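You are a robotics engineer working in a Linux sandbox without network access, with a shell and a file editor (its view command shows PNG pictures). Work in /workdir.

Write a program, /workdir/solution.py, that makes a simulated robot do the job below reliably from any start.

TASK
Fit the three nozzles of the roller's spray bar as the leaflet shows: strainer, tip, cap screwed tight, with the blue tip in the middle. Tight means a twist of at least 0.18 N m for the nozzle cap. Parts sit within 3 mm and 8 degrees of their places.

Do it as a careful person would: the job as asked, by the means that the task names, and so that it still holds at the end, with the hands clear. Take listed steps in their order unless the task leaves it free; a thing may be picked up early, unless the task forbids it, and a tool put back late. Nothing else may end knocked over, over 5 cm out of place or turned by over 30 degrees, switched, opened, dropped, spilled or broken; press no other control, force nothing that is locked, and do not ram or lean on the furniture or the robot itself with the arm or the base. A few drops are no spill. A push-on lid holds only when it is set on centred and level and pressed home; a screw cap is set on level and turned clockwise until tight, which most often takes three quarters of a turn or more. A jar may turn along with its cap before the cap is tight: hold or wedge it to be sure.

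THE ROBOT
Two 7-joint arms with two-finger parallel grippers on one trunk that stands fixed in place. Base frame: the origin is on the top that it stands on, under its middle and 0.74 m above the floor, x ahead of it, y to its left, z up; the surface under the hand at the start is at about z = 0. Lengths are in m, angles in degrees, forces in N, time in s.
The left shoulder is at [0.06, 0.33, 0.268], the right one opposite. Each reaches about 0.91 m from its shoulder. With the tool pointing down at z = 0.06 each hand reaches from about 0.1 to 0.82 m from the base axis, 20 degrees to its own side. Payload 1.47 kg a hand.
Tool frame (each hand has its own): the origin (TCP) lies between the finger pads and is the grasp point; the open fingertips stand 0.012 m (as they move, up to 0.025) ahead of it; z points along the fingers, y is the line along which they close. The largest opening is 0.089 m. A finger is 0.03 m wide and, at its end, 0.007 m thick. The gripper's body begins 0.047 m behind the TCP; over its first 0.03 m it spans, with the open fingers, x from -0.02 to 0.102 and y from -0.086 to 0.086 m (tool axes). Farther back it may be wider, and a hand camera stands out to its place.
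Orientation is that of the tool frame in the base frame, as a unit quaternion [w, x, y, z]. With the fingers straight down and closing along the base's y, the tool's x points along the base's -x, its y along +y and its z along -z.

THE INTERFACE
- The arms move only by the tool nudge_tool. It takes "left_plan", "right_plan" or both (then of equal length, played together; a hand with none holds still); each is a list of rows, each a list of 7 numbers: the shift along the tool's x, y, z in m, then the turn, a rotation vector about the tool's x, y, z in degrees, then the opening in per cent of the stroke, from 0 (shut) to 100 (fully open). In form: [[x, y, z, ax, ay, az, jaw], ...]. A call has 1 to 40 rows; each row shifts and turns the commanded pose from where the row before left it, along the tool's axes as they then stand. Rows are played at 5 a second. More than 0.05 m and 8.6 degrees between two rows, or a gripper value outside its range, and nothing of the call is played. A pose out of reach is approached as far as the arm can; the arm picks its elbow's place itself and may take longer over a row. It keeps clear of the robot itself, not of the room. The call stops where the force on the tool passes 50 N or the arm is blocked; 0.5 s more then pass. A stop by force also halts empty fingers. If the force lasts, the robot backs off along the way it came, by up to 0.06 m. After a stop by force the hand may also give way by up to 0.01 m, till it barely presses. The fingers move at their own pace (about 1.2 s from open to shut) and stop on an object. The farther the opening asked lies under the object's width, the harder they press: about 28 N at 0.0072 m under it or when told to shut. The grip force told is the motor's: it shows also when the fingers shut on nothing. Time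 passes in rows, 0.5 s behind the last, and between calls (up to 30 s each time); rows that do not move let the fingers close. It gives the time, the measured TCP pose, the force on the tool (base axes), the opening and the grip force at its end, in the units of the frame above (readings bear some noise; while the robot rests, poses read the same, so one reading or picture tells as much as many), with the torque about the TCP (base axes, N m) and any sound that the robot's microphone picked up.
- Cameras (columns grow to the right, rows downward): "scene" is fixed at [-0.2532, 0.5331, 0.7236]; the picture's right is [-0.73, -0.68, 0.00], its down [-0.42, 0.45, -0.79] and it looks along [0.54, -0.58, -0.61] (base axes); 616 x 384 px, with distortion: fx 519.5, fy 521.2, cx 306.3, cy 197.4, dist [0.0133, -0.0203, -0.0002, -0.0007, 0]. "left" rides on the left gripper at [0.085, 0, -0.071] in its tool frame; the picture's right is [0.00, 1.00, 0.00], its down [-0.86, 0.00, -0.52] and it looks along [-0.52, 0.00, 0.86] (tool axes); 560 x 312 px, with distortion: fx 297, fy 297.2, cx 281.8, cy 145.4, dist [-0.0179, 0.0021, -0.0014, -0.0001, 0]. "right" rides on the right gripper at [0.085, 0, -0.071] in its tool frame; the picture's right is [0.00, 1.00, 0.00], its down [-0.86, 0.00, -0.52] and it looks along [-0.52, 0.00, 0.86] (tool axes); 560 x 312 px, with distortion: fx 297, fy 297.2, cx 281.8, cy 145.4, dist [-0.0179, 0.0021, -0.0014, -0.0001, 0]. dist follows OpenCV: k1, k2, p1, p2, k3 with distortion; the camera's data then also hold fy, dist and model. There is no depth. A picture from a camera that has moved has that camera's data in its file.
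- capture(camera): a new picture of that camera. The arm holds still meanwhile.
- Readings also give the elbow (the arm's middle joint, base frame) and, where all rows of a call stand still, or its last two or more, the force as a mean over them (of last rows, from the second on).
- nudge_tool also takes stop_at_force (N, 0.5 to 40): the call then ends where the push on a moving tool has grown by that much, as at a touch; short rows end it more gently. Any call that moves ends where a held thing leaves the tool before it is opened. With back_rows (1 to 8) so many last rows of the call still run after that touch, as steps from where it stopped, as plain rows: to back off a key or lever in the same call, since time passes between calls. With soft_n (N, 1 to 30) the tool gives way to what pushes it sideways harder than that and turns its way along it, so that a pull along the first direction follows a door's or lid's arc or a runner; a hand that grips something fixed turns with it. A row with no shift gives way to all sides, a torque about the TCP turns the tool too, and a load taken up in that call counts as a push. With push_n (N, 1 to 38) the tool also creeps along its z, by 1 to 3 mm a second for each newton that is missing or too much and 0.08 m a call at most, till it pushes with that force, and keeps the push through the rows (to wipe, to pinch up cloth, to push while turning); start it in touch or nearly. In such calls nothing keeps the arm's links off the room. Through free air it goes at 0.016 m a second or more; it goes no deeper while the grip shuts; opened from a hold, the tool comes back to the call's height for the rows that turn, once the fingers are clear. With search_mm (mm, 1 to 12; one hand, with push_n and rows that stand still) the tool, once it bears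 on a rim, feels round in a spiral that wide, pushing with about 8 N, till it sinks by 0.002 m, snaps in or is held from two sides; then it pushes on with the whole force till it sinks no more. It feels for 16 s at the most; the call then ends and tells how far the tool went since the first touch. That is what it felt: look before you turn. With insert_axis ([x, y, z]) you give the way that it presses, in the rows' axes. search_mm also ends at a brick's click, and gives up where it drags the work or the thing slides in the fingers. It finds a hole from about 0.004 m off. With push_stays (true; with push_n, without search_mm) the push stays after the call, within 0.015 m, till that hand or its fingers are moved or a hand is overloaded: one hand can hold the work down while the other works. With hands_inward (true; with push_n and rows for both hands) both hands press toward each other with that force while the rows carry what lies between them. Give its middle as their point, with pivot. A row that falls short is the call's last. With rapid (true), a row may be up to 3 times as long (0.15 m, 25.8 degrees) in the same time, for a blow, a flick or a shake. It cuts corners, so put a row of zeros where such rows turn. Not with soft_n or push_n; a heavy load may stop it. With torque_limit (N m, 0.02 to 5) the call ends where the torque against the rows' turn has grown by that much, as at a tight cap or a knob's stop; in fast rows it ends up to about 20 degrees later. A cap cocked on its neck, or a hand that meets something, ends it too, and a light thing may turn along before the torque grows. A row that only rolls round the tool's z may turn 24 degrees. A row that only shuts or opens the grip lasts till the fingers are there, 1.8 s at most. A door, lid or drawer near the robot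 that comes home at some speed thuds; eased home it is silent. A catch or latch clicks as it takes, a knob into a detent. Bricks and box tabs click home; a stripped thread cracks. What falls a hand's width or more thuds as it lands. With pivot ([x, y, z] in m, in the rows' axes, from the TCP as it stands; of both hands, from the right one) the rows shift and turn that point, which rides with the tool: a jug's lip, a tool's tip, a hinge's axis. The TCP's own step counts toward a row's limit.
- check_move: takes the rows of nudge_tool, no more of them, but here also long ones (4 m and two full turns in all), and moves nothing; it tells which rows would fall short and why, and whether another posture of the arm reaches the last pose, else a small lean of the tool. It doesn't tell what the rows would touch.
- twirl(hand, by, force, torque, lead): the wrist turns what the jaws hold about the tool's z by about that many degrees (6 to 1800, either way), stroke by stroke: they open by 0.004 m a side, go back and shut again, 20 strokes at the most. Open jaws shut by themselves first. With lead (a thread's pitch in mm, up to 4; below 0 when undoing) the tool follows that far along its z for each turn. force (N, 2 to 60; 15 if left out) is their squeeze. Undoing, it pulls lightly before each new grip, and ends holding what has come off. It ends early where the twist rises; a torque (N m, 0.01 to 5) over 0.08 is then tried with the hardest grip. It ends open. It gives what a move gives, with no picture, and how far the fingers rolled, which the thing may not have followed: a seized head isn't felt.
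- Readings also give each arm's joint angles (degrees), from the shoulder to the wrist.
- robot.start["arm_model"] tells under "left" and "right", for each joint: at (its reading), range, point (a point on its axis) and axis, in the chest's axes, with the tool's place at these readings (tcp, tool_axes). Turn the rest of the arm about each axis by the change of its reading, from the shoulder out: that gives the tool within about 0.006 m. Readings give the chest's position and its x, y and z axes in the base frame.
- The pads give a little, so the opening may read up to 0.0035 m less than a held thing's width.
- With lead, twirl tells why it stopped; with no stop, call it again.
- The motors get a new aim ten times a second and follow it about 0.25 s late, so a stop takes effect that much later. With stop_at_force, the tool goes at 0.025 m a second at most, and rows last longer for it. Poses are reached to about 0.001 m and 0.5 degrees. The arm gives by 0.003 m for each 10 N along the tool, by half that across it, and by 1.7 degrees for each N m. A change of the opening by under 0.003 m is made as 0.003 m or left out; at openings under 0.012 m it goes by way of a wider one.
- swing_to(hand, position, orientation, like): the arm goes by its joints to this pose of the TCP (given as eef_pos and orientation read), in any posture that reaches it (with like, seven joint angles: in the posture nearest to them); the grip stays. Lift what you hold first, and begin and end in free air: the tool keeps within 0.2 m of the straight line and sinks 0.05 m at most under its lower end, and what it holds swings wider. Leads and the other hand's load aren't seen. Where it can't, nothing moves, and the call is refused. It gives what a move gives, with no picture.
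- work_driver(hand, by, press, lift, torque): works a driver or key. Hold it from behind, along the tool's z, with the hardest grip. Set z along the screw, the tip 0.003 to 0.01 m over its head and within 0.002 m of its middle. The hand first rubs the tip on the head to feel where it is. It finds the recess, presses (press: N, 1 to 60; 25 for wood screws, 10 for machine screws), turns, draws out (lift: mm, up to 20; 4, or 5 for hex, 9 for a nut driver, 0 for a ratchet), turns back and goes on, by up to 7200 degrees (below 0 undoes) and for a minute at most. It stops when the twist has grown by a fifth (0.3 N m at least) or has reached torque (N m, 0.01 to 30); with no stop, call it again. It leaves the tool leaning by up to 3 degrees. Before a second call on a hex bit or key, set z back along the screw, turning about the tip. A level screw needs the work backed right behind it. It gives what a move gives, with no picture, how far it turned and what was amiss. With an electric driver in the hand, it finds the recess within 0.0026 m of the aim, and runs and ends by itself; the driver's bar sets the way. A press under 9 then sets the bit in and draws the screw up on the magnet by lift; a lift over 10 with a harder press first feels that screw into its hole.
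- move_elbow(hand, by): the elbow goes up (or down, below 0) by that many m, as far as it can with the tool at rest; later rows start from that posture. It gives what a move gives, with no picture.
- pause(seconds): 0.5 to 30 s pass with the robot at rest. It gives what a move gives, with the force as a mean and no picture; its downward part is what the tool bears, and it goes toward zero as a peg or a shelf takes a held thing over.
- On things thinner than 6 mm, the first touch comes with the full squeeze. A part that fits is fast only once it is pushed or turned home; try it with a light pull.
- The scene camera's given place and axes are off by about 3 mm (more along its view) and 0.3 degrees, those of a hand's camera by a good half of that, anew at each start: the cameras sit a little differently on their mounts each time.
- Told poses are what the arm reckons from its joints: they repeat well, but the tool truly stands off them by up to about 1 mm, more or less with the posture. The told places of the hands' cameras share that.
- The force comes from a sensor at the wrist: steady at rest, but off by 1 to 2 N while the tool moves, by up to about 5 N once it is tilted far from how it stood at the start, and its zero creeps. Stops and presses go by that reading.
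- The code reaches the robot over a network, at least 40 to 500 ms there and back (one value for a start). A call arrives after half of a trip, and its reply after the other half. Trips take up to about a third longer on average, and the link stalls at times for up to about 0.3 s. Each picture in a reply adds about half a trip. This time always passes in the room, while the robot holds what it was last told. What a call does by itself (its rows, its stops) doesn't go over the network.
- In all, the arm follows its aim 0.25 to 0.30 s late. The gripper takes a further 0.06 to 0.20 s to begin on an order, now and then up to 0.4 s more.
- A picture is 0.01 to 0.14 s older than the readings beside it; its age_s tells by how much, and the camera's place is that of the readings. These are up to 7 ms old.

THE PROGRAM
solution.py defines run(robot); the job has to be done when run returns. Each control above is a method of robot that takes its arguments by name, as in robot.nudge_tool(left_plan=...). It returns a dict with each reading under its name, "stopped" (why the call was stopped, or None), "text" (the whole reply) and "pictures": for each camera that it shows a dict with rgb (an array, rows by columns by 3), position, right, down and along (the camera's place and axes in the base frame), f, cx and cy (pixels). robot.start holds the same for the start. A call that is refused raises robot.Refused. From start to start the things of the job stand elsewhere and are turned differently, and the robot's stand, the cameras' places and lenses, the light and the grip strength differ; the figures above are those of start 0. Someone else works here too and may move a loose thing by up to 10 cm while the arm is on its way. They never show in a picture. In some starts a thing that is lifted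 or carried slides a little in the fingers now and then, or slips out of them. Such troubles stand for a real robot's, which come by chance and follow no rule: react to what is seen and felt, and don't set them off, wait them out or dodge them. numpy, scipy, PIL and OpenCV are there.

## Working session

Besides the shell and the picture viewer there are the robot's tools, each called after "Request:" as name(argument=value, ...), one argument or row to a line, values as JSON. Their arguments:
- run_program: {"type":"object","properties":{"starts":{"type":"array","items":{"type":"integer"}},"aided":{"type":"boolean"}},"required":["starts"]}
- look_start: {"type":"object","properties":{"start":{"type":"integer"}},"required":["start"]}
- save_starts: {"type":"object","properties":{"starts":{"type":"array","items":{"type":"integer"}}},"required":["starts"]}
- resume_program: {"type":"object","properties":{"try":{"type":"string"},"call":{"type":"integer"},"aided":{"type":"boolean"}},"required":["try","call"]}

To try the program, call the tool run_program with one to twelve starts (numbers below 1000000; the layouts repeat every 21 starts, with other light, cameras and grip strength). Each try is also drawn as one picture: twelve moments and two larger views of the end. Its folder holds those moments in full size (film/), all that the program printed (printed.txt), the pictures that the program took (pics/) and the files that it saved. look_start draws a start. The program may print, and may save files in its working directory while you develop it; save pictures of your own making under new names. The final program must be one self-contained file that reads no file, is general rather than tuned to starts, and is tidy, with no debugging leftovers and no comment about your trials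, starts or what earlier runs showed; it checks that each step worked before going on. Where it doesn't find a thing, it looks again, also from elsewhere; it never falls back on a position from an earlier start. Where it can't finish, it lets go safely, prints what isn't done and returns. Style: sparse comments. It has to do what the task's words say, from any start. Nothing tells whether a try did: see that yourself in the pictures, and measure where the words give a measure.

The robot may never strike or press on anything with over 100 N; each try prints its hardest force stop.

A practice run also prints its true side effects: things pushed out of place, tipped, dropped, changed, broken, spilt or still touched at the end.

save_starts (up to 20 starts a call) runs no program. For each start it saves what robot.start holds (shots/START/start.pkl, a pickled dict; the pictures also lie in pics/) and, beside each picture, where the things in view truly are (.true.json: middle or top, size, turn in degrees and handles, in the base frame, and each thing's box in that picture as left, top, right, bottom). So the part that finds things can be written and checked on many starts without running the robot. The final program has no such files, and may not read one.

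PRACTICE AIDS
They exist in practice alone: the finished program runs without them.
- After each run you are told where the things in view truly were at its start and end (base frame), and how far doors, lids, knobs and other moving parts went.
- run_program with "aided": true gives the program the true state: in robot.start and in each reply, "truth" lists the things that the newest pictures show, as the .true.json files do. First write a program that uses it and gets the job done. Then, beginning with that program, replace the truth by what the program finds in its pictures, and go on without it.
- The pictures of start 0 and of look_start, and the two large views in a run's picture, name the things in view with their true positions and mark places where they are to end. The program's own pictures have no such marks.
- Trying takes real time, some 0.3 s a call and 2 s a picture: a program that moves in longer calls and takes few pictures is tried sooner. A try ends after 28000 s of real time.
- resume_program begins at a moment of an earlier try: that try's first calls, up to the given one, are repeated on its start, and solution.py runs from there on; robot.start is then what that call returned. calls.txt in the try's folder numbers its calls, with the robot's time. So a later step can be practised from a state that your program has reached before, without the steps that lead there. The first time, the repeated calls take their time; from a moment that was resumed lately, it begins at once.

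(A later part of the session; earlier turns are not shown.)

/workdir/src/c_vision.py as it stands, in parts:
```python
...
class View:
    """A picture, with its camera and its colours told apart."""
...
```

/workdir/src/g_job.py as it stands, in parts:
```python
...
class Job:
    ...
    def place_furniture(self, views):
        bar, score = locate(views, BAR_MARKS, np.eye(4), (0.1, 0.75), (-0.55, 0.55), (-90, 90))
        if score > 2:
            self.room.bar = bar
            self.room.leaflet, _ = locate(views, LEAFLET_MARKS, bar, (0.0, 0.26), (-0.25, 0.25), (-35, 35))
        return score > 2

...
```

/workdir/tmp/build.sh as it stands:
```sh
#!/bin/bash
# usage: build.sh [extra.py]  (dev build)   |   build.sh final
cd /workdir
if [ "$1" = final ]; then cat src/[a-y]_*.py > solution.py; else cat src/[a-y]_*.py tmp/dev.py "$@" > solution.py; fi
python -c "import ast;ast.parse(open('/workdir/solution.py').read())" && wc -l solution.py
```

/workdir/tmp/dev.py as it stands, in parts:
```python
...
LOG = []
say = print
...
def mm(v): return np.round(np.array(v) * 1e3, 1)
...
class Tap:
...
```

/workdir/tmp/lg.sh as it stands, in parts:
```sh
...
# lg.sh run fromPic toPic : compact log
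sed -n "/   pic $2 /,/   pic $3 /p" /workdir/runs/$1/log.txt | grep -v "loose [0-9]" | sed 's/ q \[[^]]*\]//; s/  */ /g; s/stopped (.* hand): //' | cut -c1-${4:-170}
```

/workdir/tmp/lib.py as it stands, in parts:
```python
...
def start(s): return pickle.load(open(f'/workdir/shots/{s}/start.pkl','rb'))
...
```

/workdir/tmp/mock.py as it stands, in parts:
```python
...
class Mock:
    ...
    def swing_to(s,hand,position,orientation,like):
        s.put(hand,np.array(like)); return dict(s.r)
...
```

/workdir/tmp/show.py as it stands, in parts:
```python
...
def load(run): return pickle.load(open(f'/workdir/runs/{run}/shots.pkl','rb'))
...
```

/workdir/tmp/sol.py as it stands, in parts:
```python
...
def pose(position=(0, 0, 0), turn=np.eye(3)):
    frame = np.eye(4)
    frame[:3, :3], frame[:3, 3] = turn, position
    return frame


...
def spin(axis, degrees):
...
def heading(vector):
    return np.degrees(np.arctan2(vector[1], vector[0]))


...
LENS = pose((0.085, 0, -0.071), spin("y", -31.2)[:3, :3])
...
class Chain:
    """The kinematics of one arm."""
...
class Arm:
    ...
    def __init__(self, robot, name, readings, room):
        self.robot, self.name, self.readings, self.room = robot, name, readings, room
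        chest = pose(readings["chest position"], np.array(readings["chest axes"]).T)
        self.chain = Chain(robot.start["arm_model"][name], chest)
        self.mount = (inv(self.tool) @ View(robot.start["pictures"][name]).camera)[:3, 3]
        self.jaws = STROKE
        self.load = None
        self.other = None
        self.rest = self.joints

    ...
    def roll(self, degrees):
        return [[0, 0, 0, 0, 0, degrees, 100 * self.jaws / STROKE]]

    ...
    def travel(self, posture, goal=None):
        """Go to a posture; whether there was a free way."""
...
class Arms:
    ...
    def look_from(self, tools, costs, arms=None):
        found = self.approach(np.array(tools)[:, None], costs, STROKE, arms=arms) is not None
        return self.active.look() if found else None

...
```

Request:
run_program(
  starts=[1,2,8,12,15,18],
  aided=true,
)

```text
start 1: the program ran to its end; ended at 31 s after 15 calls; force stops 1, the hardest at 50 N; side effects: none; picture: runs/023_start1/film.png
truly, at the start (base frame, m): nozzle strainer middle [0.175, 0.009, 0.016], turned 90.0 degrees; red spray tip middle [0.588, -0.273, 0.011], turned 123.0 degrees; nozzle strainer middle [0.061, 0.136, 0.016], turned 164.0 degrees; blue spray tip middle [0.449, -0.399, 0.01], turned 112.0 degrees; nozzle strainer middle [0.331, -0.31, 0.016], turned -161.0 degrees; red spray tip middle [0.448, -0.527, 0.011], turned 134.0 degrees; nozzle cap middle [0.364, -0.233, 0.009], turned 89.0 degrees; nozzle cap middle [0.256, -0.224, 0.009], turned -159.0 degrees; nozzle cap middle [0.11, -0.235, 0.009], turned 166.0 degrees; spray bar leaflet middle [0.583, 0.001, 0.133], turned -65.0 degrees
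truly, at the end (base frame, m): nozzle strainer middle [0.175, 0.009, 0.016], turned 90.0 degrees; red spray tip middle [0.588, -0.273, 0.011], turned 123.0 degrees; nozzle strainer middle [0.061, 0.136, 0.016], turned 164.0 degrees; blue spray tip middle [0.449, -0.399, 0.01], turned 112.0 degrees; nozzle strainer middle [0.331, -0.31, 0.016], turned -161.0 degrees; red spray tip middle [0.448, -0.527, 0.011], turned 134.0 degrees; nozzle cap middle [0.364, -0.233, 0.009], turned 89.0 degrees; nozzle cap middle [0.256, -0.224, 0.009], turned -159.0 degrees; nozzle cap middle [0.11, -0.235, 0.009], turned 166.0 degrees
Stopped: the left hand did not get to its place: stopped (left hand): the force on the tool passed its limit at 50 N (the readings are from after the stop); the commanded pose is now the measured one. @2
Not done: nozzle 1 lacks its strainer, red tip, cap; nozzle 2 lacks its strainer, blue tip, cap; nozzle 3 lacks its strainer, red tip, cap. @2

start 2: the program ran to its end; ended at 1131 s after 566 calls; force stops 0; side effects: none; picture: runs/023_start2/film.png
truly, at the start (base frame, m): nozzle strainer middle [0.227, 0.101, 0.02], turned -30.0 degrees; red spray tip middle [0.152, -0.278, 0.011], turned 63.0 degrees; nozzle strainer middle [0.14, 0.026, 0.016], turned -42.0 degrees; blue spray tip middle [0.298, -0.318, 0.011], turned -78.0 degrees; nozzle strainer middle [0.168, -0.124, 0.016], turned -150.0 degrees; red spray tip middle [0.267, -0.407, 0.011], turned 50.0 degrees; nozzle cap middle [0.303, 0.2, 0.009], turned -89.0 degrees; nozzle cap middle [0.281, -0.032, 0.009], turned -44.0 degrees; nozzle cap middle [0.253, -0.155, 0.009], turned -74.0 degrees; spray bar leaflet middle [0.525, -0.116, 0.133], turned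 -80.0 degrees; hose clips box middle [0.665, 0.42, 0.045], turned -84.0 degrees
truly, at the end (base frame, m): red spray tip middle [0.33, 0.065, 0.1], turned 152.0 degrees; blue spray tip middle [0.33, -0.05, 0.1], turned -1.0 degrees; red spray tip middle [0.33, -0.165, 0.1], turned 6.0 degrees; nozzle cap middle [0.33, 0.065, 0.092], turned -66.0 degrees; nozzle cap middle [0.33, -0.05, 0.092], turned -39.0 degrees; nozzle cap middle [0.33, -0.165, 0.092], turned -82.0 degrees
All three nozzles are fitted and tight. @87

start 8: the program ran to its end; ended at 1682 s after 783 calls; force stops 0; side effects: none; picture: runs/023_start8/film.png
truly, at the start (base frame, m): nozzle strainer middle [0.175, 0.195, 0.016], turned 111.0 degrees; red spray tip middle [0.215, -0.135, 0.015], turned -90.0 degrees; nozzle strainer middle [0.278, 0.31, 0.016], turned 26.0 degrees; blue spray tip middle [0.252, -0.051, 0.009], turned -100.0 degrees; nozzle strainer middle [0.294, 0.165, 0.016], turned -169.0 degrees; red spray tip middle [0.159, -0.216, 0.011], turned 27.0 degrees; nozzle cap middle [0.291, 0.374, 0.009], turned -95.0 degrees; nozzle cap middle [0.313, -0.157, 0.009], turned -153.0 degrees; spray bar leaflet middle [0.545, 0.115, 0.133], turned -97.0 degrees; hose clips box middle [0.665, 0.57, 0.045], turned -84.0 degrees
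truly, at the end (base frame, m): red spray tip middle [0.33, -0.015, 0.1], turned -74.0 degrees; blue spray tip middle [0.33, 0.1, 0.1], turned 66.0 degrees; red spray tip middle [0.33, 0.214, 0.1], turned -5.0 degrees; nozzle cap middle [0.33, 0.1, 0.092], turned 46.0 degrees; nozzle cap middle [0.33, 0.215, 0.092], turned -100.0 degrees; nozzle cap middle [0.33, -0.015, 0.092], turned -122.0 degrees
All three nozzles are fitted and tight. @113

start 12: the program ran to its end; ended at 1173 s after 594 calls; force stops 0; side effects: none; picture: runs/023_start12/film.png
truly, at the start (base frame, m): nozzle strainer middle [0.204, 0.229, 0.02], turned -136.0 degrees; red spray tip middle [0.185, -0.162, 0.011], turned 8.0 degrees; nozzle strainer middle [0.237, -0.13, 0.016], turned 61.0 degrees; blue spray tip middle [0.148, -0.094, 0.011], turned 28.0 degrees; nozzle strainer middle [0.222, -0.007, 0.016], turned -149.0 degrees; red spray tip middle [0.19, -0.416, 0.011], turned 61.0 degrees; nozzle cap middle [0.143, 0.16, 0.009], turned 81.0 degrees; nozzle cap middle [0.294, 0.177, 0.009], turned -7.0 degrees; nozzle cap middle [0.095, 0.017, 0.009], turned -105.0 degrees; spray bar leaflet middle [0.533, -0.138, 0.133], turned -72.0 degrees; hose clips box middle [0.665, 0.37, 0.045], turned -84.0 degrees
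truly, at the end (base frame, m): red spray tip middle [0.329, -0.215, 0.099], turned 39.0 degrees; blue spray tip middle [0.33, -0.1, 0.1], turned 59.0 degrees; red spray tip middle [0.329, 0.015, 0.099], turned -176.0 degrees; nozzle cap middle [0.33, -0.1, 0.092], turned 49.0 degrees; nozzle cap middle [0.33, 0.015, 0.092], turned -22.0 degrees; nozzle cap middle [0.33, -0.215, 0.092], turned -82.0 degrees
All three nozzles are fitted and tight. @87

start 15: the program ran to its end; ended at 578 s after 364 calls; force stops 0; side effects: spray tip is still touched; picture: runs/023_start15/film.png
truly, at the start (base frame, m): nozzle strainer middle [0.115, 0.178, 0.016], turned 88.0 degrees; red spray tip middle [0.172, -0.281, 0.009], turned 73.0 degrees; nozzle strainer middle [0.2, 0.102, 0.02], turned 21.0 degrees; blue spray tip middle [0.206, -0.104, 0.011], turned -133.0 degrees; nozzle strainer middle [0.15, 0.015, 0.016], turned 95.0 degrees; red spray tip middle [0.318, -0.425, 0.011], turned -91.0 degrees; nozzle cap middle [0.273, 0.007, 0.009], turned 134.0 degrees; nozzle cap middle [0.274, 0.218, 0.009], turned -145.0 degrees; nozzle cap middle [0.097, 0.081, 0.009], turned 119.0 degrees; spray bar leaflet middle [0.562, -0.085, 0.133], turned -107.0 degrees
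truly, at the end (base frame, m): nozzle strainer middle [0.33, 0.065, 0.08], turned 119.0 degrees; red spray tip middle [0.259, -0.067, 0.009], turned -106.0 degrees; nozzle strainer middle [0.33, -0.05, 0.08], turned 64.0 degrees; blue spray tip middle [0.202, -0.093, 0.011], turned -115.0 degrees; nozzle strainer middle [0.33, -0.165, 0.08], turned 63.0 degrees; red spray tip middle [0.205, -0.097, 0.133], turned -82.0 degrees; nozzle cap middle [0.273, 0.007, 0.009], turned 134.0 degrees; nozzle cap middle [0.274, 0.218, 0.009], turned -145.0 degrees; nozzle cap middle [0.097, 0.081, 0.009], turned 119.0 degrees; spray bar leaflet middle [0.562, -0.085, 0.133], turned -107.0 degrees
Trying again: the right hand did not get to its place: stopped (right hand): the held thing left the tool; the commanded pose is now the measured one. @31
Trying again: the red tip is not where it was. @41
Trying again: the red tip was not gripped as meant. @48
Trying again: swing_to was refused: it found no way there; nothing moved. @50
Trying again: swing_to was refused: it found no way there; nothing moved. @51
Trying again: swing_to was refused: it found no way there; nothing moved. @52
Trying again: swing_to was refused: it found no way there; nothing moved. @53
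Trying again: swing_to was refused: it found no way there; nothing moved. @54
Trying again: swing_to was refused: it found no way there; nothing moved. @55
Trying again: swing_to was refused: it found no way there; nothing moved. @56
Trying again: swing_to was refused: it found no way there; nothing moved. @57
Nozzle 1: no red tip could be fitted. @57
Trying again: swing_to was refused: it found no way there; nothing moved. @58
Trying again: swing_to was refused: it found no way there; nothing moved. @59

start 18: the program ran to its end; ended at 1115 s after 491 calls; force stops 0; side effects: none; picture: runs/023_start18/film.png
truly, at the start (base frame, m): nozzle strainer middle [0.294, 0.346, 0.016], turned -144.0 degrees; red spray tip middle [0.173, -0.159, 0.011], turned -130.0 degrees; nozzle strainer middle [0.331, 0.229, 0.016], turned 46.0 degrees; blue spray tip middle [0.082, -0.121, 0.011], turned 164.0 degrees; nozzle strainer middle [0.137, 0.015, 0.016], turned 4.0 degrees; red spray tip middle [0.24, -0.367, 0.01], turned 11.0 degrees; nozzle cap middle [0.128, -0.051, 0.009], turned 140.0 degrees; nozzle cap middle [0.017, 0.115, 0.009], turned 156.0 degrees; nozzle cap middle [0.147, 0.096, 0.009], turned -143.0 degrees; spray bar leaflet middle [0.482, -0.059, 0.133], turned -92.0 degrees; hose clips box middle [0.665, 0.42, 0.045], turned -84.0 degrees
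truly, at the end (base frame, m): red spray tip middle [0.33, 0.065, 0.1], turned -101.0 degrees; blue spray tip middle [0.33, -0.05, 0.1], turned 178.0 degrees; red spray tip middle [0.33, -0.165, 0.1], turned 26.0 degrees; nozzle cap middle [0.33, -0.165, 0.092], turned -160.0 degrees; nozzle cap middle [0.33, 0.065, 0.092], turned 157.0 degrees; nozzle cap middle [0.33, -0.05, 0.092], turned -144.0 degrees
All three nozzles are fitted and tight. @72
```

```bash
cd /workdir; cut -c1-220 runs/023_start1/log.txt | sed 's/  */ /g' | head -24; ls runs/023_start1/film
```

```text
 c1 2.6 l swing [564.6 396.5 733.9] yaw -66.4 q [ -6 -8 -1 67 0 65 -62] w 88.8 F [0.2 0.1 0.1] Mz -0.03 
 c2 5.1 l swing [ 145.3 566.4 1074.5] yaw -109.7 q [-69 -12 -1 34 -1 46 0] w 88.8 F [-0.4 -0.4 0.7] Mz -0.02 
 c3 7.6 r swing [ 396.1 -614.3 744.3] yaw -126.9 q [-60 -21 13 76 5 67 76] w 88.8 F [0.1 0.8 0. ] Mz -0.08 
 c4 10.2 r swing [ 146.1 -568.1 1074. ] yaw 110.3 q [-64 -12 -2 35 -4 45 1] w 88.8 F [ 0.3 1. -0.4] Mz -0.09 
 c5 13.3 r swing [ 414. -596.1 726.3] yaw 15.5 q [-38 -28 -3 93 16 52 -38] w 88.8 F [ 0.1 0.1 -0.1] Mz -0.02 
 c6 16.3 r swing [ 410.8 -325.5 307.3] yaw 45.2 q [-19 -43 0 150 41 60 -81] w 88.8 F [-0.2 -0.2 0.6] Mz 0.0 
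 pic 0 look_from call 8
 c9 20.5 r swing [ 255.4 -480.9 307.4] yaw 45.1 q [ -68 -40 -3 144 33 95 -118] w 88.8 F [ 0.3 -0.4 0.7] Mz 0.03 
 pic 1 look_from call 11
 c12 25.0 r swing [ 248.5 -706.7 673.3] yaw 1.8 q [-66 -26 -3 89 15 69 -58] w 88.8 F [ 0.4 0.2 -0.1] Mz -0.05 
 c13 28.0 r swing [ 147. -568.6 1073.7] yaw 109.9 q [-71 -12 1 35 1 45 0] w 88.8 F [ 0.7 0.3 -1. ] Mz -0.11 
 c14 29.6 l swing [ 257.6 600.7 1017.8] yaw -95.0 q [-58 -12 2 45 5 46 -9] w 89.2 F [-1.9 -1.6 -1.3] Mz 0.11 stopped (left hand): the force on the tool passed its limit at 50 N (the readings are from after th
Stopped: the left hand did not get to its place: stopped (left hand): the force on the tool passed its limit at 50 N (the readings are from after the stop); the commanded pose is now the measured one.
 > leave
 c15 30.9 l swing [ 146.4 568.6 1073.8] yaw -110.0 q [-66 -12 -2 34 -3 46 1] w 88.8 F [-0.3 0. 0. ] Mz 0.0 
Not done: nozzle 1 lacks its strainer, red tip, cap; nozzle 2 lacks its strainer, blue tip, cap; nozzle 3 lacks its strainer, red tip, cap.
cpu 0.6592784399999999
00_0s.png
01_5s.png
02_5s.png
03_10s.png
04_10s.png
05_16s.png
06_16s.png
07_22s.png
08_22s.png
09_28s.png
10_28s.png
11_31s.png
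```

View /workdir/runs/023_start1/film.png

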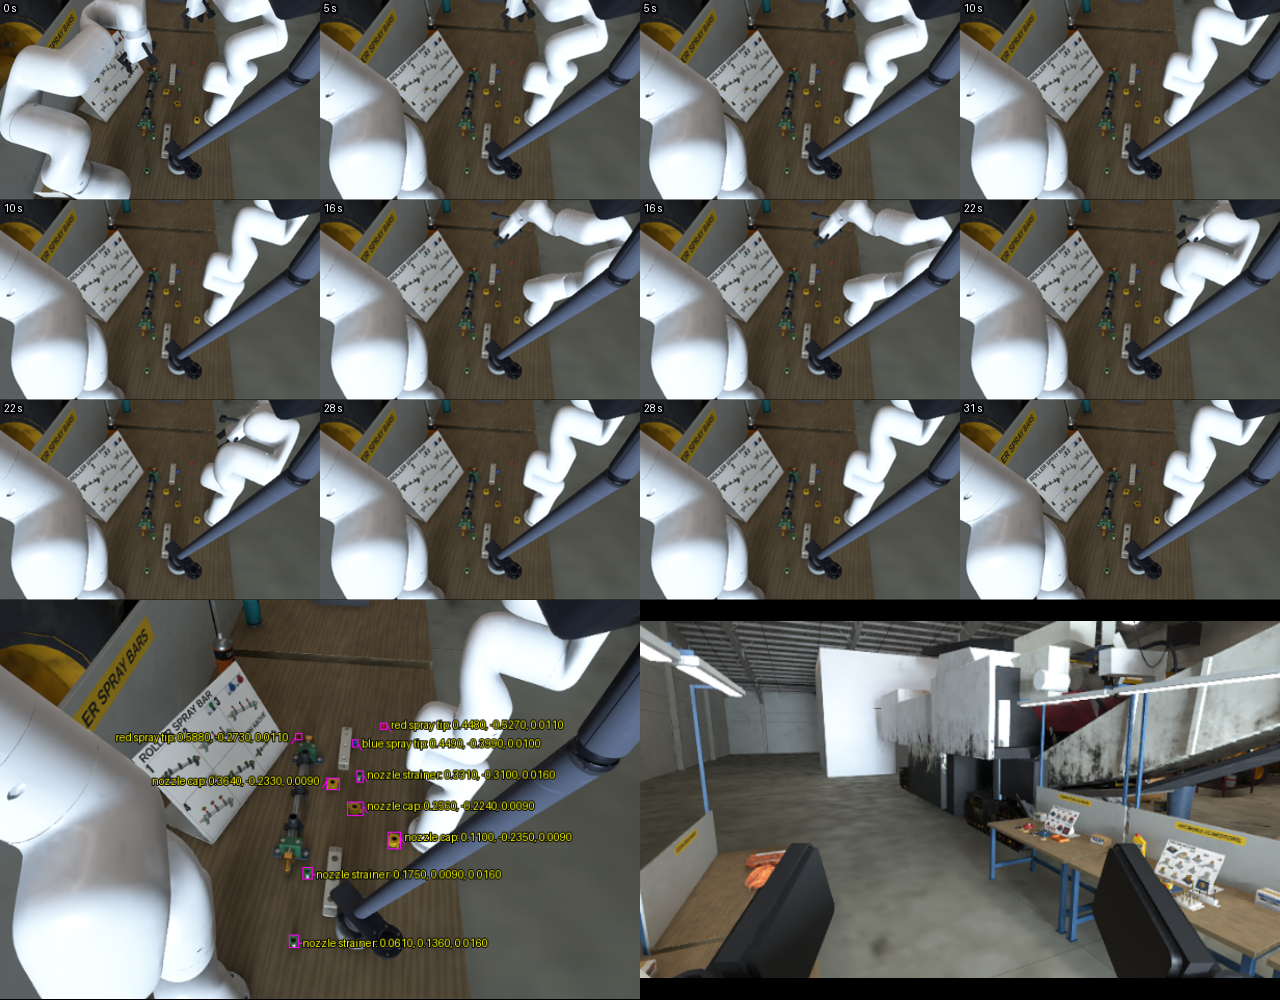

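```bash
cd /workdir; cat > tmp/x_up.py <<'EOF'

def run(robot):
    job = Job(Tap(robot)); views = [View(p) for p in robot.start["pictures"].values()]
    job.place_furniture(views); say('bar', job.room.bar[:2, 3], heading(job.room.bar[:, 0]))
    for arm, y in zip(job.arms.both, (0.3, -0.3)):
        job.arms.active = arm
        for pos, yaw, up in (((0.3, y, 0.55), -np.sign(y) * 45, 35), ((0.3, y, 0.6), 0, 45), ((0.3, 1.5 * y, 0.6), np.sign(y) * 55, 30)):
            tools = [pose(pos) @ spin("z", yaw) @ spin("y", 90 - up) @ spin("z", r) @ inv(LENS) for r in (180, 0, 90, -90)]
            v = job.arms.look_from(tools, [0, 1, 2, 2], [arm]); say(v is not None)
        arm.travel(arm.rest)
    pickle.dump(LOG, open('shots.pkl', 'wb'))
EOF
tmp/build.sh tmp/x_up.py
```

```text
1435 solution.py
```

Request:
run_program(
  starts=[0],
  aided=true,
)

```text
start 0: the program crashed; ended at 3 s after 2 calls; force stops 0; side effects: none; picture: runs/024_start0/film.png
truly, at the start (base frame, m): nozzle strainer middle [0.256, 0.1, 0.016], turned -150.0 degrees; red spray tip middle [0.071, -0.175, 0.011], turned -18.0 degrees; nozzle strainer middle [0.222, -0.09, 0.016], turned -124.0 degrees; blue spray tip middle [0.231, 0.029, 0.011], turned 2.0 degrees; nozzle strainer middle [0.099, 0.126, 0.016], turned -104.0 degrees; red spray tip middle [0.378, -0.306, 0.011], turned -60.0 degrees; nozzle cap middle [0.383, 0.049, 0.009], turned -75.0 degrees; nozzle cap middle [0.289, -0.013, 0.009], turned 100.0 degrees; nozzle cap middle [0.158, -0.085, 0.009], turned 57.0 degrees; spray bar leaflet middle [0.551, 0.056, 0.133], turned -93.0 degrees; hose clips box middle [0.665, 0.47, 0.045], turned -84.0 degrees
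truly, at the end (base frame, m): red spray tip middle [0.071, -0.175, 0.011], turned -18.0 degrees; nozzle strainer middle [0.222, -0.09, 0.016], turned -124.0 degrees; blue spray tip middle [0.231, 0.029, 0.011], turned 2.0 degrees; red spray tip middle [0.378, -0.306, 0.011], turned -60.0 degrees; nozzle cap middle [0.383, 0.049, 0.009], turned -75.0 degrees; nozzle cap middle [0.289, -0.013, 0.009], turned 100.0 degrees; nozzle cap middle [0.158, -0.085, 0.009], turned 57.0 degrees; spray bar leaflet middle [0.551, 0.056, 0.133], turned -93.0 degrees
bar [0.335 0.   ] -1.5000000000000002
Traceback (most recent call last):
  File "solution.py", line 1433, in run
    v = job.arms.look_from(tools, [0, 1, 2, 2], [arm]); say(v is not None)
  File "solution.py", line 901, in look_from
    found = self.approach(np.array(tools)[:, None], costs, STROKE, arms=arms) is not None
            ~~~~~~~~~~~~~^^^^^^^^^^^^^^^^^^^^^^^^^^^^^^^^^^^^^^^^^^^^^^^^^^^^
  File "solution.py", line 896, in approach
    if arm.travel(posture, paths[index, 0]):
       ~~~~~~~~~~^^^^^^^^^^^^^^^^^^^^^^^^^^
  File "solution.py", line 855, in travel
    self.swing(*leg)
    ~~~~~~~~~~^^^^^^
  File "solution.py", line 841, in swing
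    return self.swing(half, end, goal)
           ~~~~~~~~~~^^^^^^^^^^^^^^^^^
  File "solution.py", line 843, in swing
    self.expect(goal, self.call("swing_to", hand=self.name, position=goal[:3, 3].tolist(),
                      ~~~~~~~~~^^^^^^^^^^^^^^^^^^^^^^^^^^^^^^^^^^^^^^^^^^^^^^^^^^^^^^^^^^^
  File "solution.py", line 1361, in call
    try: r = _call(self, control, **k)
             ~~~~~^^^^^^^^^^^^^^^^^^^^
  File "solution.py", line 699, in call
    raise Trouble(f"{control} was refused: {refusal}") from None
<run_path>.Trouble: swing_to was refused: it found no way there; nothing moved
```

```bash
cd /workdir; cut -c1-200 runs/024_start0/log.txt | sed 's/  */ /g'; sed -n "/   pic 29 /,/   pic 51 /p" runs/023_start15/log.txt | grep -v "loose [0-9]" | sed 's/  */ /g; s/ F \[[^]]*\] Mz [^ ]*//; s/stopped (.* hand): //' | cut -c1-175
```

```text
 c1 3.1 l swing [193.4 52.7 433.9] yaw 149.8 q [ 44 -38 -25 147 68 95 -142] w 88.9 F [ 2.5 -0.6 1.1] Mz -0.35 
 !! left swing_to was refused: it found no way there; nothing moved [6.64263973516207, -38.652582944977695, 0.0, 166.42345291140353, 164.73104333917797, 108.07871256643098, -148.9317677074206]
 pic 29 look_from call 142
 + pic 29 red tip [ 174.3 -282.7 9.3] tilt 110 yaw -4 sc 0.93 | err(tool) [-0.2 -2.8 -0.5] tilt 110 yaw 73.0 det 704
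 + pic 29 red tip [ 319.7 -425.1 10.5] tilt 0 yaw 0 sc 0.90 | err(tool) [-1.2 -1.3 -0.3] tilt 0 yaw -91.0 det 1176
 > pick red tip fitting_grasps 
 c143 279.6 r nudge 1 [ 360.3 -383.7 148.7] yaw -134.9 q [ 11 -1 -4 134 -23 80 153] w 32.4 
 c144 281.6 r swing [ 319.6 -425.3 106.2] yaw -119.8 q [-21 -27 1 165 0 43 100] w 32.4 
 pic 30 pick call 146
 + pic 30 red tip [ 319.2 -425.1 10.5] tilt 0 yaw 0 sc 0.91 | err(tool) [-0.5 -1.1 0.5] tilt 0 yaw -91.0 det 1421
 c147 284.5 r swing [ 319.7 -425.3 106.2] yaw -119.8 q [-21 -27 1 165 0 43 100] w 32.4 
 > take right red tip 
 c148 290.1 r nudge 24 5 [ 319. -424.8 35.9] yaw -120.3 q [-21 -12 0 168 1 24 99] w 32.4 
 c149 291.6 r nudge 1 [ 318.9 -424.8 35.9] yaw -120.3 q [-21 -12 0 168 1 24 99] w 12.7 
 c150 293.4 r nudge 5 [ 319.1 -425.2 106.7] yaw -120.3 q [-21 -28 1 165 0 43 100] w 12.7 
 > set_on right 0
 c151 294.8 r swing [ 348.6 -358.6 123.4] yaw -107.4 q [ -6 -27 1 161 0 46 102] w 4.9 the held thing left the tool; the commanded pose is now the measured one 
Trying again: the right hand did not get to its place: the held thing left the tool; the commanded pose is now the measured one.
 > find red tip 0
 c152 297.0 r nudge 1 [ 347.5 -359.3 122.8] yaw -107.7 q [ -7 -27 1 161 0 46 102] w 88.3 
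 c153 298.7 r swing [ 348.7 -301.5 149.1] yaw -90.4 q [ 28 -14 2 149 -35 71 140] w 88.3 
 pic 31 look_from call 155
 + pic 31 red tip [ 174. -281.4 9.3] tilt 110 yaw -5 sc 0.95 | err(tool) [ 0.5 -2. 0.1] tilt 110 yaw 73.0 det 771
 + pic 31 red tip [ 329. -380. 10.6] tilt 42 yaw 114 sc 0.91 | err(tool) [ 0.4 -1. -0.5] tilt 42 yaw -82.0 det 1134
 c156 301.9 r swing [ 369.5 -339.8 148.5] yaw -135.0 q [ 18 2 -6 130 -20 82 157] w 88.3 
 pic 32 look_from call 158
 + pic 32 red tip [ 174.1 -282.3 9.3] tilt 110 yaw -4 sc 0.94 | err(tool) [-0.3 -2.4 -0.5] tilt 110 yaw 73.0 det 739
 + pic 32 red tip [ 326.7 -375.4 10.6] tilt 42 yaw 114 sc 0.89 | err(tool) [ 0.2 -2.1 -0.6] tilt 42 yaw -82.0 det 1182
 > pick red tip fitting_grasps 
 c159 305.6 r nudge 1 [ 369.4 -339.9 148.4] yaw -135.0 q [ 18 2 -6 130 -20 82 157] w 31.6 
 c160 310.9 r swing [ 310.9 -340. 157.4] yaw 113.9 q [ 33 -41 -1 170 -47 67 -56] w 31.6 
 c161 312.1 r swing [ 310.3 -339.5 97.7] yaw 113.8 q [ 30 -27 -1 172 -55 56 -44] w 31.6 
 pic 33 pick call 163
 + pic 33 red tip [ 318. -356.2 10.6] tilt 42 yaw 113 sc 0.95 | err(tool) [-0.5 -0.1 -0.4] tilt 42 yaw -82.0 det 1062
 c164 315.7 r swing [ 310. -339.3 158.7] yaw 113.7 q [ 33 -41 0 170 -46 67 -56] w 31.6 
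 c165 320.4 r swing [ 303.9 -322.9 99.9] yaw -66.7 q [ 34 -27 0 171 -51 58 137] w 31.6 
 pic 34 pick call 167
 + pic 34 red tip [ 311.9 -342.1 10.6] tilt 42 yaw 110 sc 0.75 | err(tool) [ 0.7 -0.8 -0.2] tilt 42 yaw -82.0 det 1496
 > find red tip 0
 c168 326.7 r nudge 1 [ 303.7 -323. 99.7] yaw -66.9 q [ 34 -27 0 171 -51 58 138] w 88.8 
 c169 328.5 r swing [ 352.6 -301.8 149.1] yaw -135.0 q [ 24 1 -5 131 -16 84 161] w 88.8 
 pic 35 look_from call 171
 + pic 35 red tip [ 173.9 -282. 9.3] tilt 110 yaw -4 sc 0.95 | err(tool) [-0.3 -2. -0.6] tilt 110 yaw 73.0 det 820
 + pic 35 red tip [ 306. -328.1 10.6] tilt 42 yaw 111 sc 0.87 | err(tool) [ 0.5 -1.5 -0.4] tilt 42 yaw -82.0 det 1181
 > pick red tip shifting_grasps
 c172 332.2 r swing [ 352.2 -301.8 209.5] yaw -134.8 q [ 24 -4 -4 126 -16 93 158] w 88.8 
 c173 335.5 r swing [ 523.7 -582.7 595.3] yaw -108.9 q [-20 -8 -5 80 -9 70 80] w 88.8 
 c174 338.8 r swing [ 147.5 -568.2 1073.9] yaw 110.2 q [-66 -12 -1 34 -2 45 1] w 88.8 
 c175 341.4 l nudge 1 [ 146.8 568.5 1074.3] yaw -109.6 q [-66 -11 -2 32 -3 47 1] w 31.6 
 c176 343.9 l swing [451.8 595.5 916.9] yaw 28.3 q [-48 -1 13 44 -1 54 0] w 31.6 
 c177 346.6 l swing [671.6 324.3 699. ] yaw -0.7 q [-3 8 5 54 -3 62 2] w 31.6 
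 c178 349.0 l swing [595.8 -45.8 463.1] yaw -34.4 q [35 18 1 65 -1 69 1] w 31.6 
 c179 351.5 l swing [ 274. -239.5 247.4] yaw -68.6 q [68 28 1 77 0 76 1] w 31.6 
 c180 353.7 l swing [ 300.7 -315.4 107.7] yaw -68.6 q [68 53 2 58 -2 69 2] w 31.6 
 pic 36 pick call 182
 + pic 36 red tip [ 172.5 -280.3 9.3] tilt 110 yaw -61 sc 0.92 | err(tool) [-0.4 -0.7 -0.3] tilt 110 yaw 73.0 det 744
 + pic 36 red tip [ 285.7 -283.4 10.6] tilt 42 yaw 113 sc 0.91 | err(tool) [ 0.3 0.4 -0.6] tilt 42 yaw -82.0 det 1157
 c183 358.2 l nudge 1 [ 300.8 -315.4 107.7] yaw -68.6 q [68 53 2 58 -2 69 2] w 34.3 
 c184 359.9 l swing [ 282.5 -293.7 101.6] yaw -105.2 q [ 69 45 2 72 -2 63 -34] w 34.3 
 pic 37 pick call 186
 + pic 37 red tip [ 171.6 -282. 9.3] tilt 110 yaw -5 sc 0.95 | err(tool) [ 1.1 0.2 -0.2] tilt 110 yaw 73.0 det 1107
 + pic 37 red tip [ 280.8 -273.3 10.6] tilt 42 yaw 109 sc 0.80 | err(tool) [ 1.3 -0.1 -0.6] tilt 42 yaw -82.0 det 1280
 c187 364.2 l nudge 1 [ 282.6 -293.9 101.7] yaw -105.1 q [ 69 46 2 72 -2 63 -34] w 31.6 
 c188 365.9 l swing [ 277.5 -263.5 108.1] yaw -70.4 q [69 42 1 76 -1 66 0] w 31.6 
 pic 38 pick call 190
 + pic 38 red tip [ 171.6 -282. 9.3] tilt 110 yaw -6 sc 0.94 | err(tool) [ 0.8 0.7 -0.3] tilt 110 yaw 73.0 det 972
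 + pic 38 red tip [ 276.1 -262. 10.6] tilt 42 yaw 113 sc 0.88 | err(tool) [ 1. 0.2 -0.7] tilt 42 yaw -82.0 det 1371
 c191 371.1 l nudge 1 [ 277.3 -263.6 108.2] yaw -70.5 q [69 42 1 76 -1 66 0] w 34.3 
 c192 373.1 l swing [ 270.1 -271.9 101.6] yaw -119.9 q [ 71 40 0 81 0 59 -50] w 34.3 
 pic 39 pick call 194
 + pic 39 red tip [ 171.7 -282. 9.3] tilt 110 yaw -4 sc 0.96 | err(tool) [ 1. -0.2 -0.2] tilt 110 yaw 73.0 det 1416
 + pic 39 blue tip [ 207. -109.2 10.6] tilt 42 yaw 130 sc 0.56 | err(tool) [ 4. -3.4 0.4] tilt 0 yaw -133.0 det 580
 c195 377.6 l nudge 1 [ 270.7 -271.9 101.2] yaw -120.0 q [ 71 40 0 81 0 59 -50] w 31.6 
 c196 378.6 l swing [ 269.7 -253.1 106.1] yaw -120.0 q [ 70 36 0 87 0 57 -50] w 31.6 
 pic 40 pick call 198
 + pic 40 blue tip [ 206.2 -105.2 10.5] tilt 0 yaw 0 sc 0.59 | err(tool) [ 1. -0.8 0.5] tilt 0 yaw -133.0 det 637
Trying again: the red tip is not where it was.
 > find red tip 0
 c199 383.0 l swing [ 269.2 -253.7 245.8] yaw -120.0 q [ 69 30 1 73 0 77 -50] w 31.6 
 c200 384.6 l swing [601.6 -49.5 463.1] yaw -75.9 q [ 34 20 1 63 0 69 -37] w 31.6 
 c201 386.2 l swing [674.8 330.4 698.9] yaw -39.7 q [ 0 9 0 54 1 61 -25] w 31.6 
 c202 387.9 l swing [448. 603.6 915. ] yaw -29.4 q [-17 -1 -17 44 0 54 -13] w 31.6 
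 c203 389.8 l swing [ 146.3 567.8 1073.9] yaw -110.1 q [-70 -12 0 35 0 45 0] w 31.6 
 c204 392.5 r swing [ 415.6 -650.6 566.2] yaw 39.3 q [-40 -20 -3 96 5 65 -80] w 88.8 
 c205 395.9 r swing [ 212.9 -322.8 148.6] yaw 134.9 q [ -18 -28 -3 158 14 85 -161] w 88.8 
 pic 41 look_from call 207
 + pic 41 red tip [ 172.8 -282.1 9.3] tilt 110 yaw -4 sc 0.93 | err(tool) [-0.9 -0.2 -1. ] tilt 110 yaw 73.0 det 1173
 + pic 41 red tip [ 254.9 -209.2 9.3] tilt 110 yaw 81 sc 0.68 | err(tool) [-2.2 0.5 -0.8] tilt 42 yaw -82.0 det 987
 > pick red tip fitting_grasps 
 > find red tip 0
 c208 399.6 r swing [ 213. -322.7 148.9] yaw 134.9 q [ -18 -28 -3 158 14 85 -161] w 88.8 
 pic 42 look_from call 210
 + pic 42 red tip [ 172.8 -282.1 9.3] tilt 110 yaw -4 sc 0.93 | err(tool) [-0.9 -0.2 -1. ] tilt 110 yaw 73.0 det 1173
 + pic 42 red tip [ 251.2 -203.7 10.6] tilt 42 yaw 112 sc 0.69 | err(tool) [-1.8 -1. -2.2] tilt 42 yaw -82.0 det 981
 > pick red tip shifting_grasps
 c211 404.1 r nudge 1 [ 213. -322.7 148.8] yaw 134.9 q [ -18 -28 -3 158 14 85 -161] w 32.7 
 c212 408.4 r swing [ 191.7 -282.3 99.8] yaw 0.3 q [ 11 -29 0 166 6 72 8] w 32.7 
 pic 43 pick call 214
 + pic 43 red tip [ 173.3 -280.6 9.3] tilt 110 yaw -12 sc 0.94 | err(tool) [ 1. -0.4 -0.9] tilt 110 yaw 73.0 det 1160
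 c215 411.9 r swing [ 192.9 -281. 99.8] yaw 0.3 q [ 11 -29 0 166 6 72 8] w 32.7 
 > take right red tip 
 c216 417.4 r nudge 24 5 [ 173.1 -280.9 33.9] yaw -0.3 q [ 12 -18 1 173 8 55 6] w 32.7 
 c217 418.9 r nudge 1 [ 173.1 -280.9 34. ] yaw -0.3 q [ 12 -18 1 173 8 55 6] w 20.5 
 c218 420.7 r nudge 5 [ 192.5 -280.5 99.5] yaw 0.2 q [ 11 -28 0 166 6 72 8] w 20.5 
 > put_down right 
 pic 44 load_has_slid call 220
 refit red tip [ 192.4 -280. 74.6] tilt 110 yaw -12 sc 0.91 | err(tool) [ 1.4 -0. -0.4] tilt 110 yaw 74.0 moved [-0.1 -0.5 -0. ] 0.0
 refit red tip [ 191.5 -280.2 75.2] tilt 87 yaw -136 sc 0.95 | err(tool) [ 0.3 0.2 -0.4] tilt 110 yaw 74.0 moved [-1.1 0.2 -0. ] 23.8
 c221 424.2 r swing [ 192.7 -280.7 239.2] yaw 0.3 q [ 10 -41 0 149 5 102 10] w 20.5 
 c222 426.9 r swing [260.4 -69.5 138.7] yaw -179.8 q [ 63 -27 1 164 -44 39 -81] w 20.5 
 c223 428.2 r swing [261. -70. 78.6] yaw 180.0 q [ 59 -14 2 164 -62 29 -64] w 19.7 
 c224 430.7 r nudge 9 3 [260.4 -69.8 52.7] yaw -179.9 q [ 57 -8 3 162 -72 26 -54] w 19.7 
 c225 435.0 r nudge 34 2 [260. -69.7 40.5] yaw 180.0 q [ 56 -4 3 162 -76 26 -49] w 19.7 stopped in row 18 (right hand): the force on the tool changed by as much as was asked; 
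 c226 436.4 r nudge 1 [260. -69.7 40.4] yaw 180.0 q [ 56 -4 3 162 -76 26 -49] w 32.4 
 c227 438.1 r nudge 5 [241.7 -69.3 101.4] yaw -179.7 q [ 63 -21 4 166 -51 34 -71] w 32.4 
 > find red tip 0
 c228 439.9 r swing [ 505.2 -110.3 334.5] yaw 105.2 q [ 30 -19 3 133 -38 37 -53] w 32.4 
 c229 441.6 r swing [ 603.6 -386.5 618.9] yaw 57.3 q [ -2 -17 1 100 -26 40 -36] w 32.4 
 c230 444.0 r swing [ 419.2 -615.4 884.8] yaw 37.3 q [-35 -15 0 68 -14 42 -17] w 32.4 
 c231 445.6 r swing [ 146.7 -567.7 1073.7] yaw 110.4 q [-68 -12 0 35 -2 45 1] w 32.4 
 c232 447.4 l nudge 1 [ 147. 568. 1073.2] yaw -110.0 q [-70 -13 0 37 0 44 0] w 88.8 
 c233 449.2 l swing [442.9 616.5 889.2] yaw -35.3 q [-48 -2 8 45 9 59 -32] w 88.8 
 c234 450.9 l swing [652.1 369.1 660.4] yaw -66.3 q [ -9 11 0 50 15 76 -63] w 88.8 
 c235 453.0 l swing [ 291.8 -165.3 287.8] yaw 179.9 q [ 49 34 3 64 29 106 -126] w 88.8 
 c236 454.6 l swing [ 326.8 -237.8 147.8] yaw 179.9 q [ 51 65 6 34 26 104 -125] w 88.8 
 pic 45 look_from call 238
 + pic 45 red tip [ 215.2 -120.4 10.6] tilt 42 yaw 115 sc 0.90 | err(tool) [ 0.3 -1.4 -0.6] tilt 42 yaw -82.0 det 880
 + pic 45 red tip [259.6 -68.4 9.3] tilt 110 yaw 176 sc 0.91 | err(tool) [-0.3 -1.4 -0.6] tilt 111 yaw -106.0 det 794
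 c239 458.8 l swing [ 272.8 -120.1 148.3] yaw 179.6 q [ 50 29 1 95 29 84 -139] w 88.8 
 pic 46 look_from call 241
 + pic 46 red tip [259.6 -68. 9.3] tilt 110 yaw 176 sc 0.93 | err(tool) [-0.3 -1. -0.6] tilt 111 yaw -106.0 det 1139
 + pic 46 red tip [ 215.3 -120.5 10.6] tilt 42 yaw 116 sc 0.90 | err(tool) [ 0.2 -1.5 -0.7] tilt 42 yaw -82.0 det 1172
 + pic 46 blue tip [ 206.1 -104. 10.5] tilt 0 yaw 0 sc 0.63 | err(tool) [-0.4 0. 0.3] tilt 0 yaw -133.0 det 1152
 > pick red tip fitting_grasps 
 c242 463.2 l nudge 1 [ 272.7 -120.4 147.9] yaw 179.8 q [ 50 29 1 95 29 84 -139] w 32.1 
 c243 466.3 l swing [196. -81. 156.] yaw -63.9 q [ 85 -8 4 161 53 -20 -32] w 32.1 
 c244 468.7 l swing [195.8 -81.1 96.3] yaw -64.1 q [ 83 6 -2 164 22 -33 -5] w 32.1 
 pic 47 pick call 246
 + pic 47 red tip [259.7 -67.1 9.3] tilt 110 yaw 176 sc 0.96 | err(tool) [ 0.5 -0.6 0.1] tilt 111 yaw -106.0 det 1356
 + pic 47 red tip [ 215.1 -119.5 10.6] tilt 42 yaw 111 sc 0.82 | err(tool) [ 0.8 0.1 -0.1] tilt 42 yaw -82.0 det 1475
 + pic 47 blue tip [ 206.3 -103.2 10.5] tilt 0 yaw 0 sc 0.66 | err(tool) [-0.8 -0.7 -0. ] tilt 0 yaw -133.0 det 1500
 c247 472.6 l swing [199.9 -79.1 96.9] yaw -69.4 q [ 76 5 -3 166 4 -33 0] w 32.1 
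 > take left red tip 
 c248 478.2 l nudge 24 5 [ 208. -100.9 30.6] yaw -69.4 q [ 72 25 0 157 3 -44 0] w 32.1 
 c249 479.7 l nudge 1 [ 208. -101. 30.6] yaw -69.4 q [ 72 25 0 157 3 -44 0] w 20.8 
 c250 481.1 l nudge 1 [ 208. -100.9 30.6] yaw -69.4 q [ 72 25 0 157 3 -44 0] w 32.4 
 c251 482.8 l nudge 5 [199.8 -78.5 96.3] yaw -69.3 q [ 72 6 1 166 4 -33 -1] w 32.4 
Trying again: the red tip was not gripped as meant.
 > find red tip 0
 c252 484.6 l nudge 1 [199.8 -78.8 96.5] yaw -69.3 q [ 72 6 1 166 4 -33 -1] w 88.8 
 c253 485.9 l swing [200. -78.9 156.8] yaw -69.3 q [ 73 -11 1 166 9 -17 -5] w 88.8 
 c254 488.3 l swing [ 106. -107.6 108.7] yaw -40.9 q [ 78 -2 6 146 -16 21 58] w 88.8 
 c255 490.6 l swing [ 157.9 -119.7 148.8] yaw -0.1 q [ 92 7 2 128 -48 59 124] w 88.8 
 pic 48 look_from call 257
 + pic 48 red tip [258.7 -67.8 9.3] tilt 110 yaw 176 sc 0.94 | err(tool) [-0.1 0.8 -0.4] tilt 111 yaw -106.0 det 1038
 + pic 48 red tip [ 213.7 -120.5 10.6] tilt 42 yaw 103 sc 0.77 | err(tool) [-0.6 1.5 -1.3] tilt 42 yaw -82.0 det 1170
 > pick red tip fitting_grasps 
 c258 495.1 l nudge 1 [ 158.1 -119.6 148.8] yaw -0.1 q [ 92 7 2 128 -48 59 124] w 32.1 
 c259 497.1 l swing [ 145.8 -109.7 68. ] yaw -36.3 q [ 77 6 1 146 -34 14 73] w 32.1 
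 c260 499.0 l swing [207.3 -82.8 101.6] yaw -57.2 q [ 62 5 0 164 -20 -31 21] w 32.1 
 pic 49 pick call 262
 + pic 49 red tip [259.5 -67. 9.3] tilt 110 yaw 176 sc 0.95 | err(tool) [ 0.3 -0.4 -0.1] tilt 111 yaw -106.0 det 1424
 + pic 49 red tip [ 215. -119.3 10.6] tilt 42 yaw 113 sc 0.89 | err(tool) [ 0.6 0.2 -0.3] tilt 42 yaw -82.0 det 1440
 + pic 49 blue tip [ 208.3 -102. 10.5] tilt 0 yaw 0 sc 0.70 | err(tool) [-0.9 -0.7 -0.3] tilt 0 yaw -133.0 det 1454
 c263 503.2 l swing [200.4 -83. 97.5] yaw -67.0 q [ 75 6 2 164 11 -32 -3] w 32.1 
 > take left red tip 
 c264 508.8 l nudge 24 5 [ 209.5 -106.5 33.7] yaw -67.4 q [ 73 25 2 156 9 -44 -1] w 32.1 
 c265 510.3 l nudge 1 [ 209.5 -106.5 33.9] yaw -67.4 q [ 73 25 2 156 9 -44 -1] w 12.7 
 c266 512.1 l nudge 5 [200.1 -83.9 96.8] yaw -67.1 q [ 74 6 2 164 12 -32 -3] w 12.7 
 > set_on left 0
 !! left swing_to was refused: it found no way there; nothing moved [61.92460981497106, 18.151281052561608, 0.0, 93.52175747734803, -0.00020638960383476644, 68.32256307991129,
Trying again: swing_to was refused: it found no way there; nothing moved.
 > put_down left 
 pic 50 load_has_slid call 269
 refit red tip [205.3 -97.4 74.1] tilt 42 yaw 113 sc 0.79 | err(tool) [ 1.1 -0.1 -0.5] tilt 42 yaw -82.0 moved [ 0.5 0.5 -0. ] 0.0
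 refit red tip [205.1 -96.8 73.5] tilt 31 yaw 113 sc 0.80 | err(tool) [ 0.2 -0.1 -0.5] tilt 42 yaw -82.0 moved [-0.8 -0. 0. ] 10.9
 c270 515.6 l swing [200.8 -83.9 157.1] yaw -67.0 q [ 75 -10 6 163 31 -16 -19] w 12.7 
 !! left swing_to was refused: it found no way there; nothing moved [66.11897440946277, 18.252781977310676, 0.0, 119.46091016343235, -0.0010692935550195301, 42.28197366092142,
Trying again: swing_to was refused: it found no way there; nothing moved.
 > put_down left 
 pic 51 load_has_slid call 273
```

```bash
cd /workdir; grep -m2 "!!" runs/023_start15/log.txt | cut -c60-260; cat > tmp/xres.py <<'EOF'

class Resumed:
    def __init__(s, robot, n):
        s._r = robot; s.start = {**pickle.load(open(f'/workdir/shots/{n}/start.pkl', 'rb')), **{k: v for k, v in robot.start.items() if k != 'pictures'}}
    def __getattr__(s, k): return getattr(s._r, k)
EOF
cat > tmp/x2.py <<'EOF'

def run(robot):
    say([k for k in robot.start if 'left' not in k and 'right' not in k], list(robot.start.get('pictures', {})))
    model = MODEL
    robot.start['arm_model'] = model
    ch = Chain(model['left'], pose(robot.start['chest position'], np.array(robot.start['chest axes']).T))
    q0 = np.array(robot.start['left_joint angles']); q1 = np.array([61.9, 18.15, 0, 93.5, 0, 68.3, Q7])
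    tcp = ch.tools(np.linspace(q0, q1, 9))[:, :3, 3]; say(mm(tcp).tolist())
    def go(q):
        g = ch.tools(q)[0]
        try:
            r = robot.swing_to(hand='left', position=g[:3, 3].tolist(), orientation=np.roll(Rotation.from_matrix(g[:3, :3]).as_quat(), 1).tolist(), like=q.tolist())
            say('ok', q.round(), np.round(r['left_joint angles'])); return True
        except robot.Refused as e: say('refused', q.round(), e); return False
    for k in (1, 0.75, 0.5, 0.25, 0.12):
        if go(q0 + k * (q1 - q0)): break
    for j in (1, 0.75, 0.5):
        if j > k and go(q0 + j * (q1 - q0)): break
EOF
python - <<'EOF'
import pickle,re
m=pickle.load(open('/workdir/shots/15/start.pkl','rb'))['arm_model']
import json,numpy as np
l=[x for x in open('/workdir/runs/023_start15/log.txt') if '!!' in x][0]; q=eval(l[l.index('['):])
s=open('/workdir/tmp/x2.py').read()
open('/workdir/tmp/x2.py','w').write('\nMODEL=%s\nQ7=%f\n'%(json.dumps(m,default=lambda a:np.array(a).tolist()),q[6])+s)
EOF
tmp/build.sh tmp/x2.py
```

```text
ing moved [61.92460981497106, 18.151281052561608, 0.0, 93.52175747734803, -0.00020638960383476644, 68.32256307991129, -88.04288951946839]
ing moved [66.11897440946277, 18.252781977310676, 0.0, 119.46091016343235, -0.0010692935550195301, 42.28197366092142, 36.1515687991745]
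1445 solution.py
```

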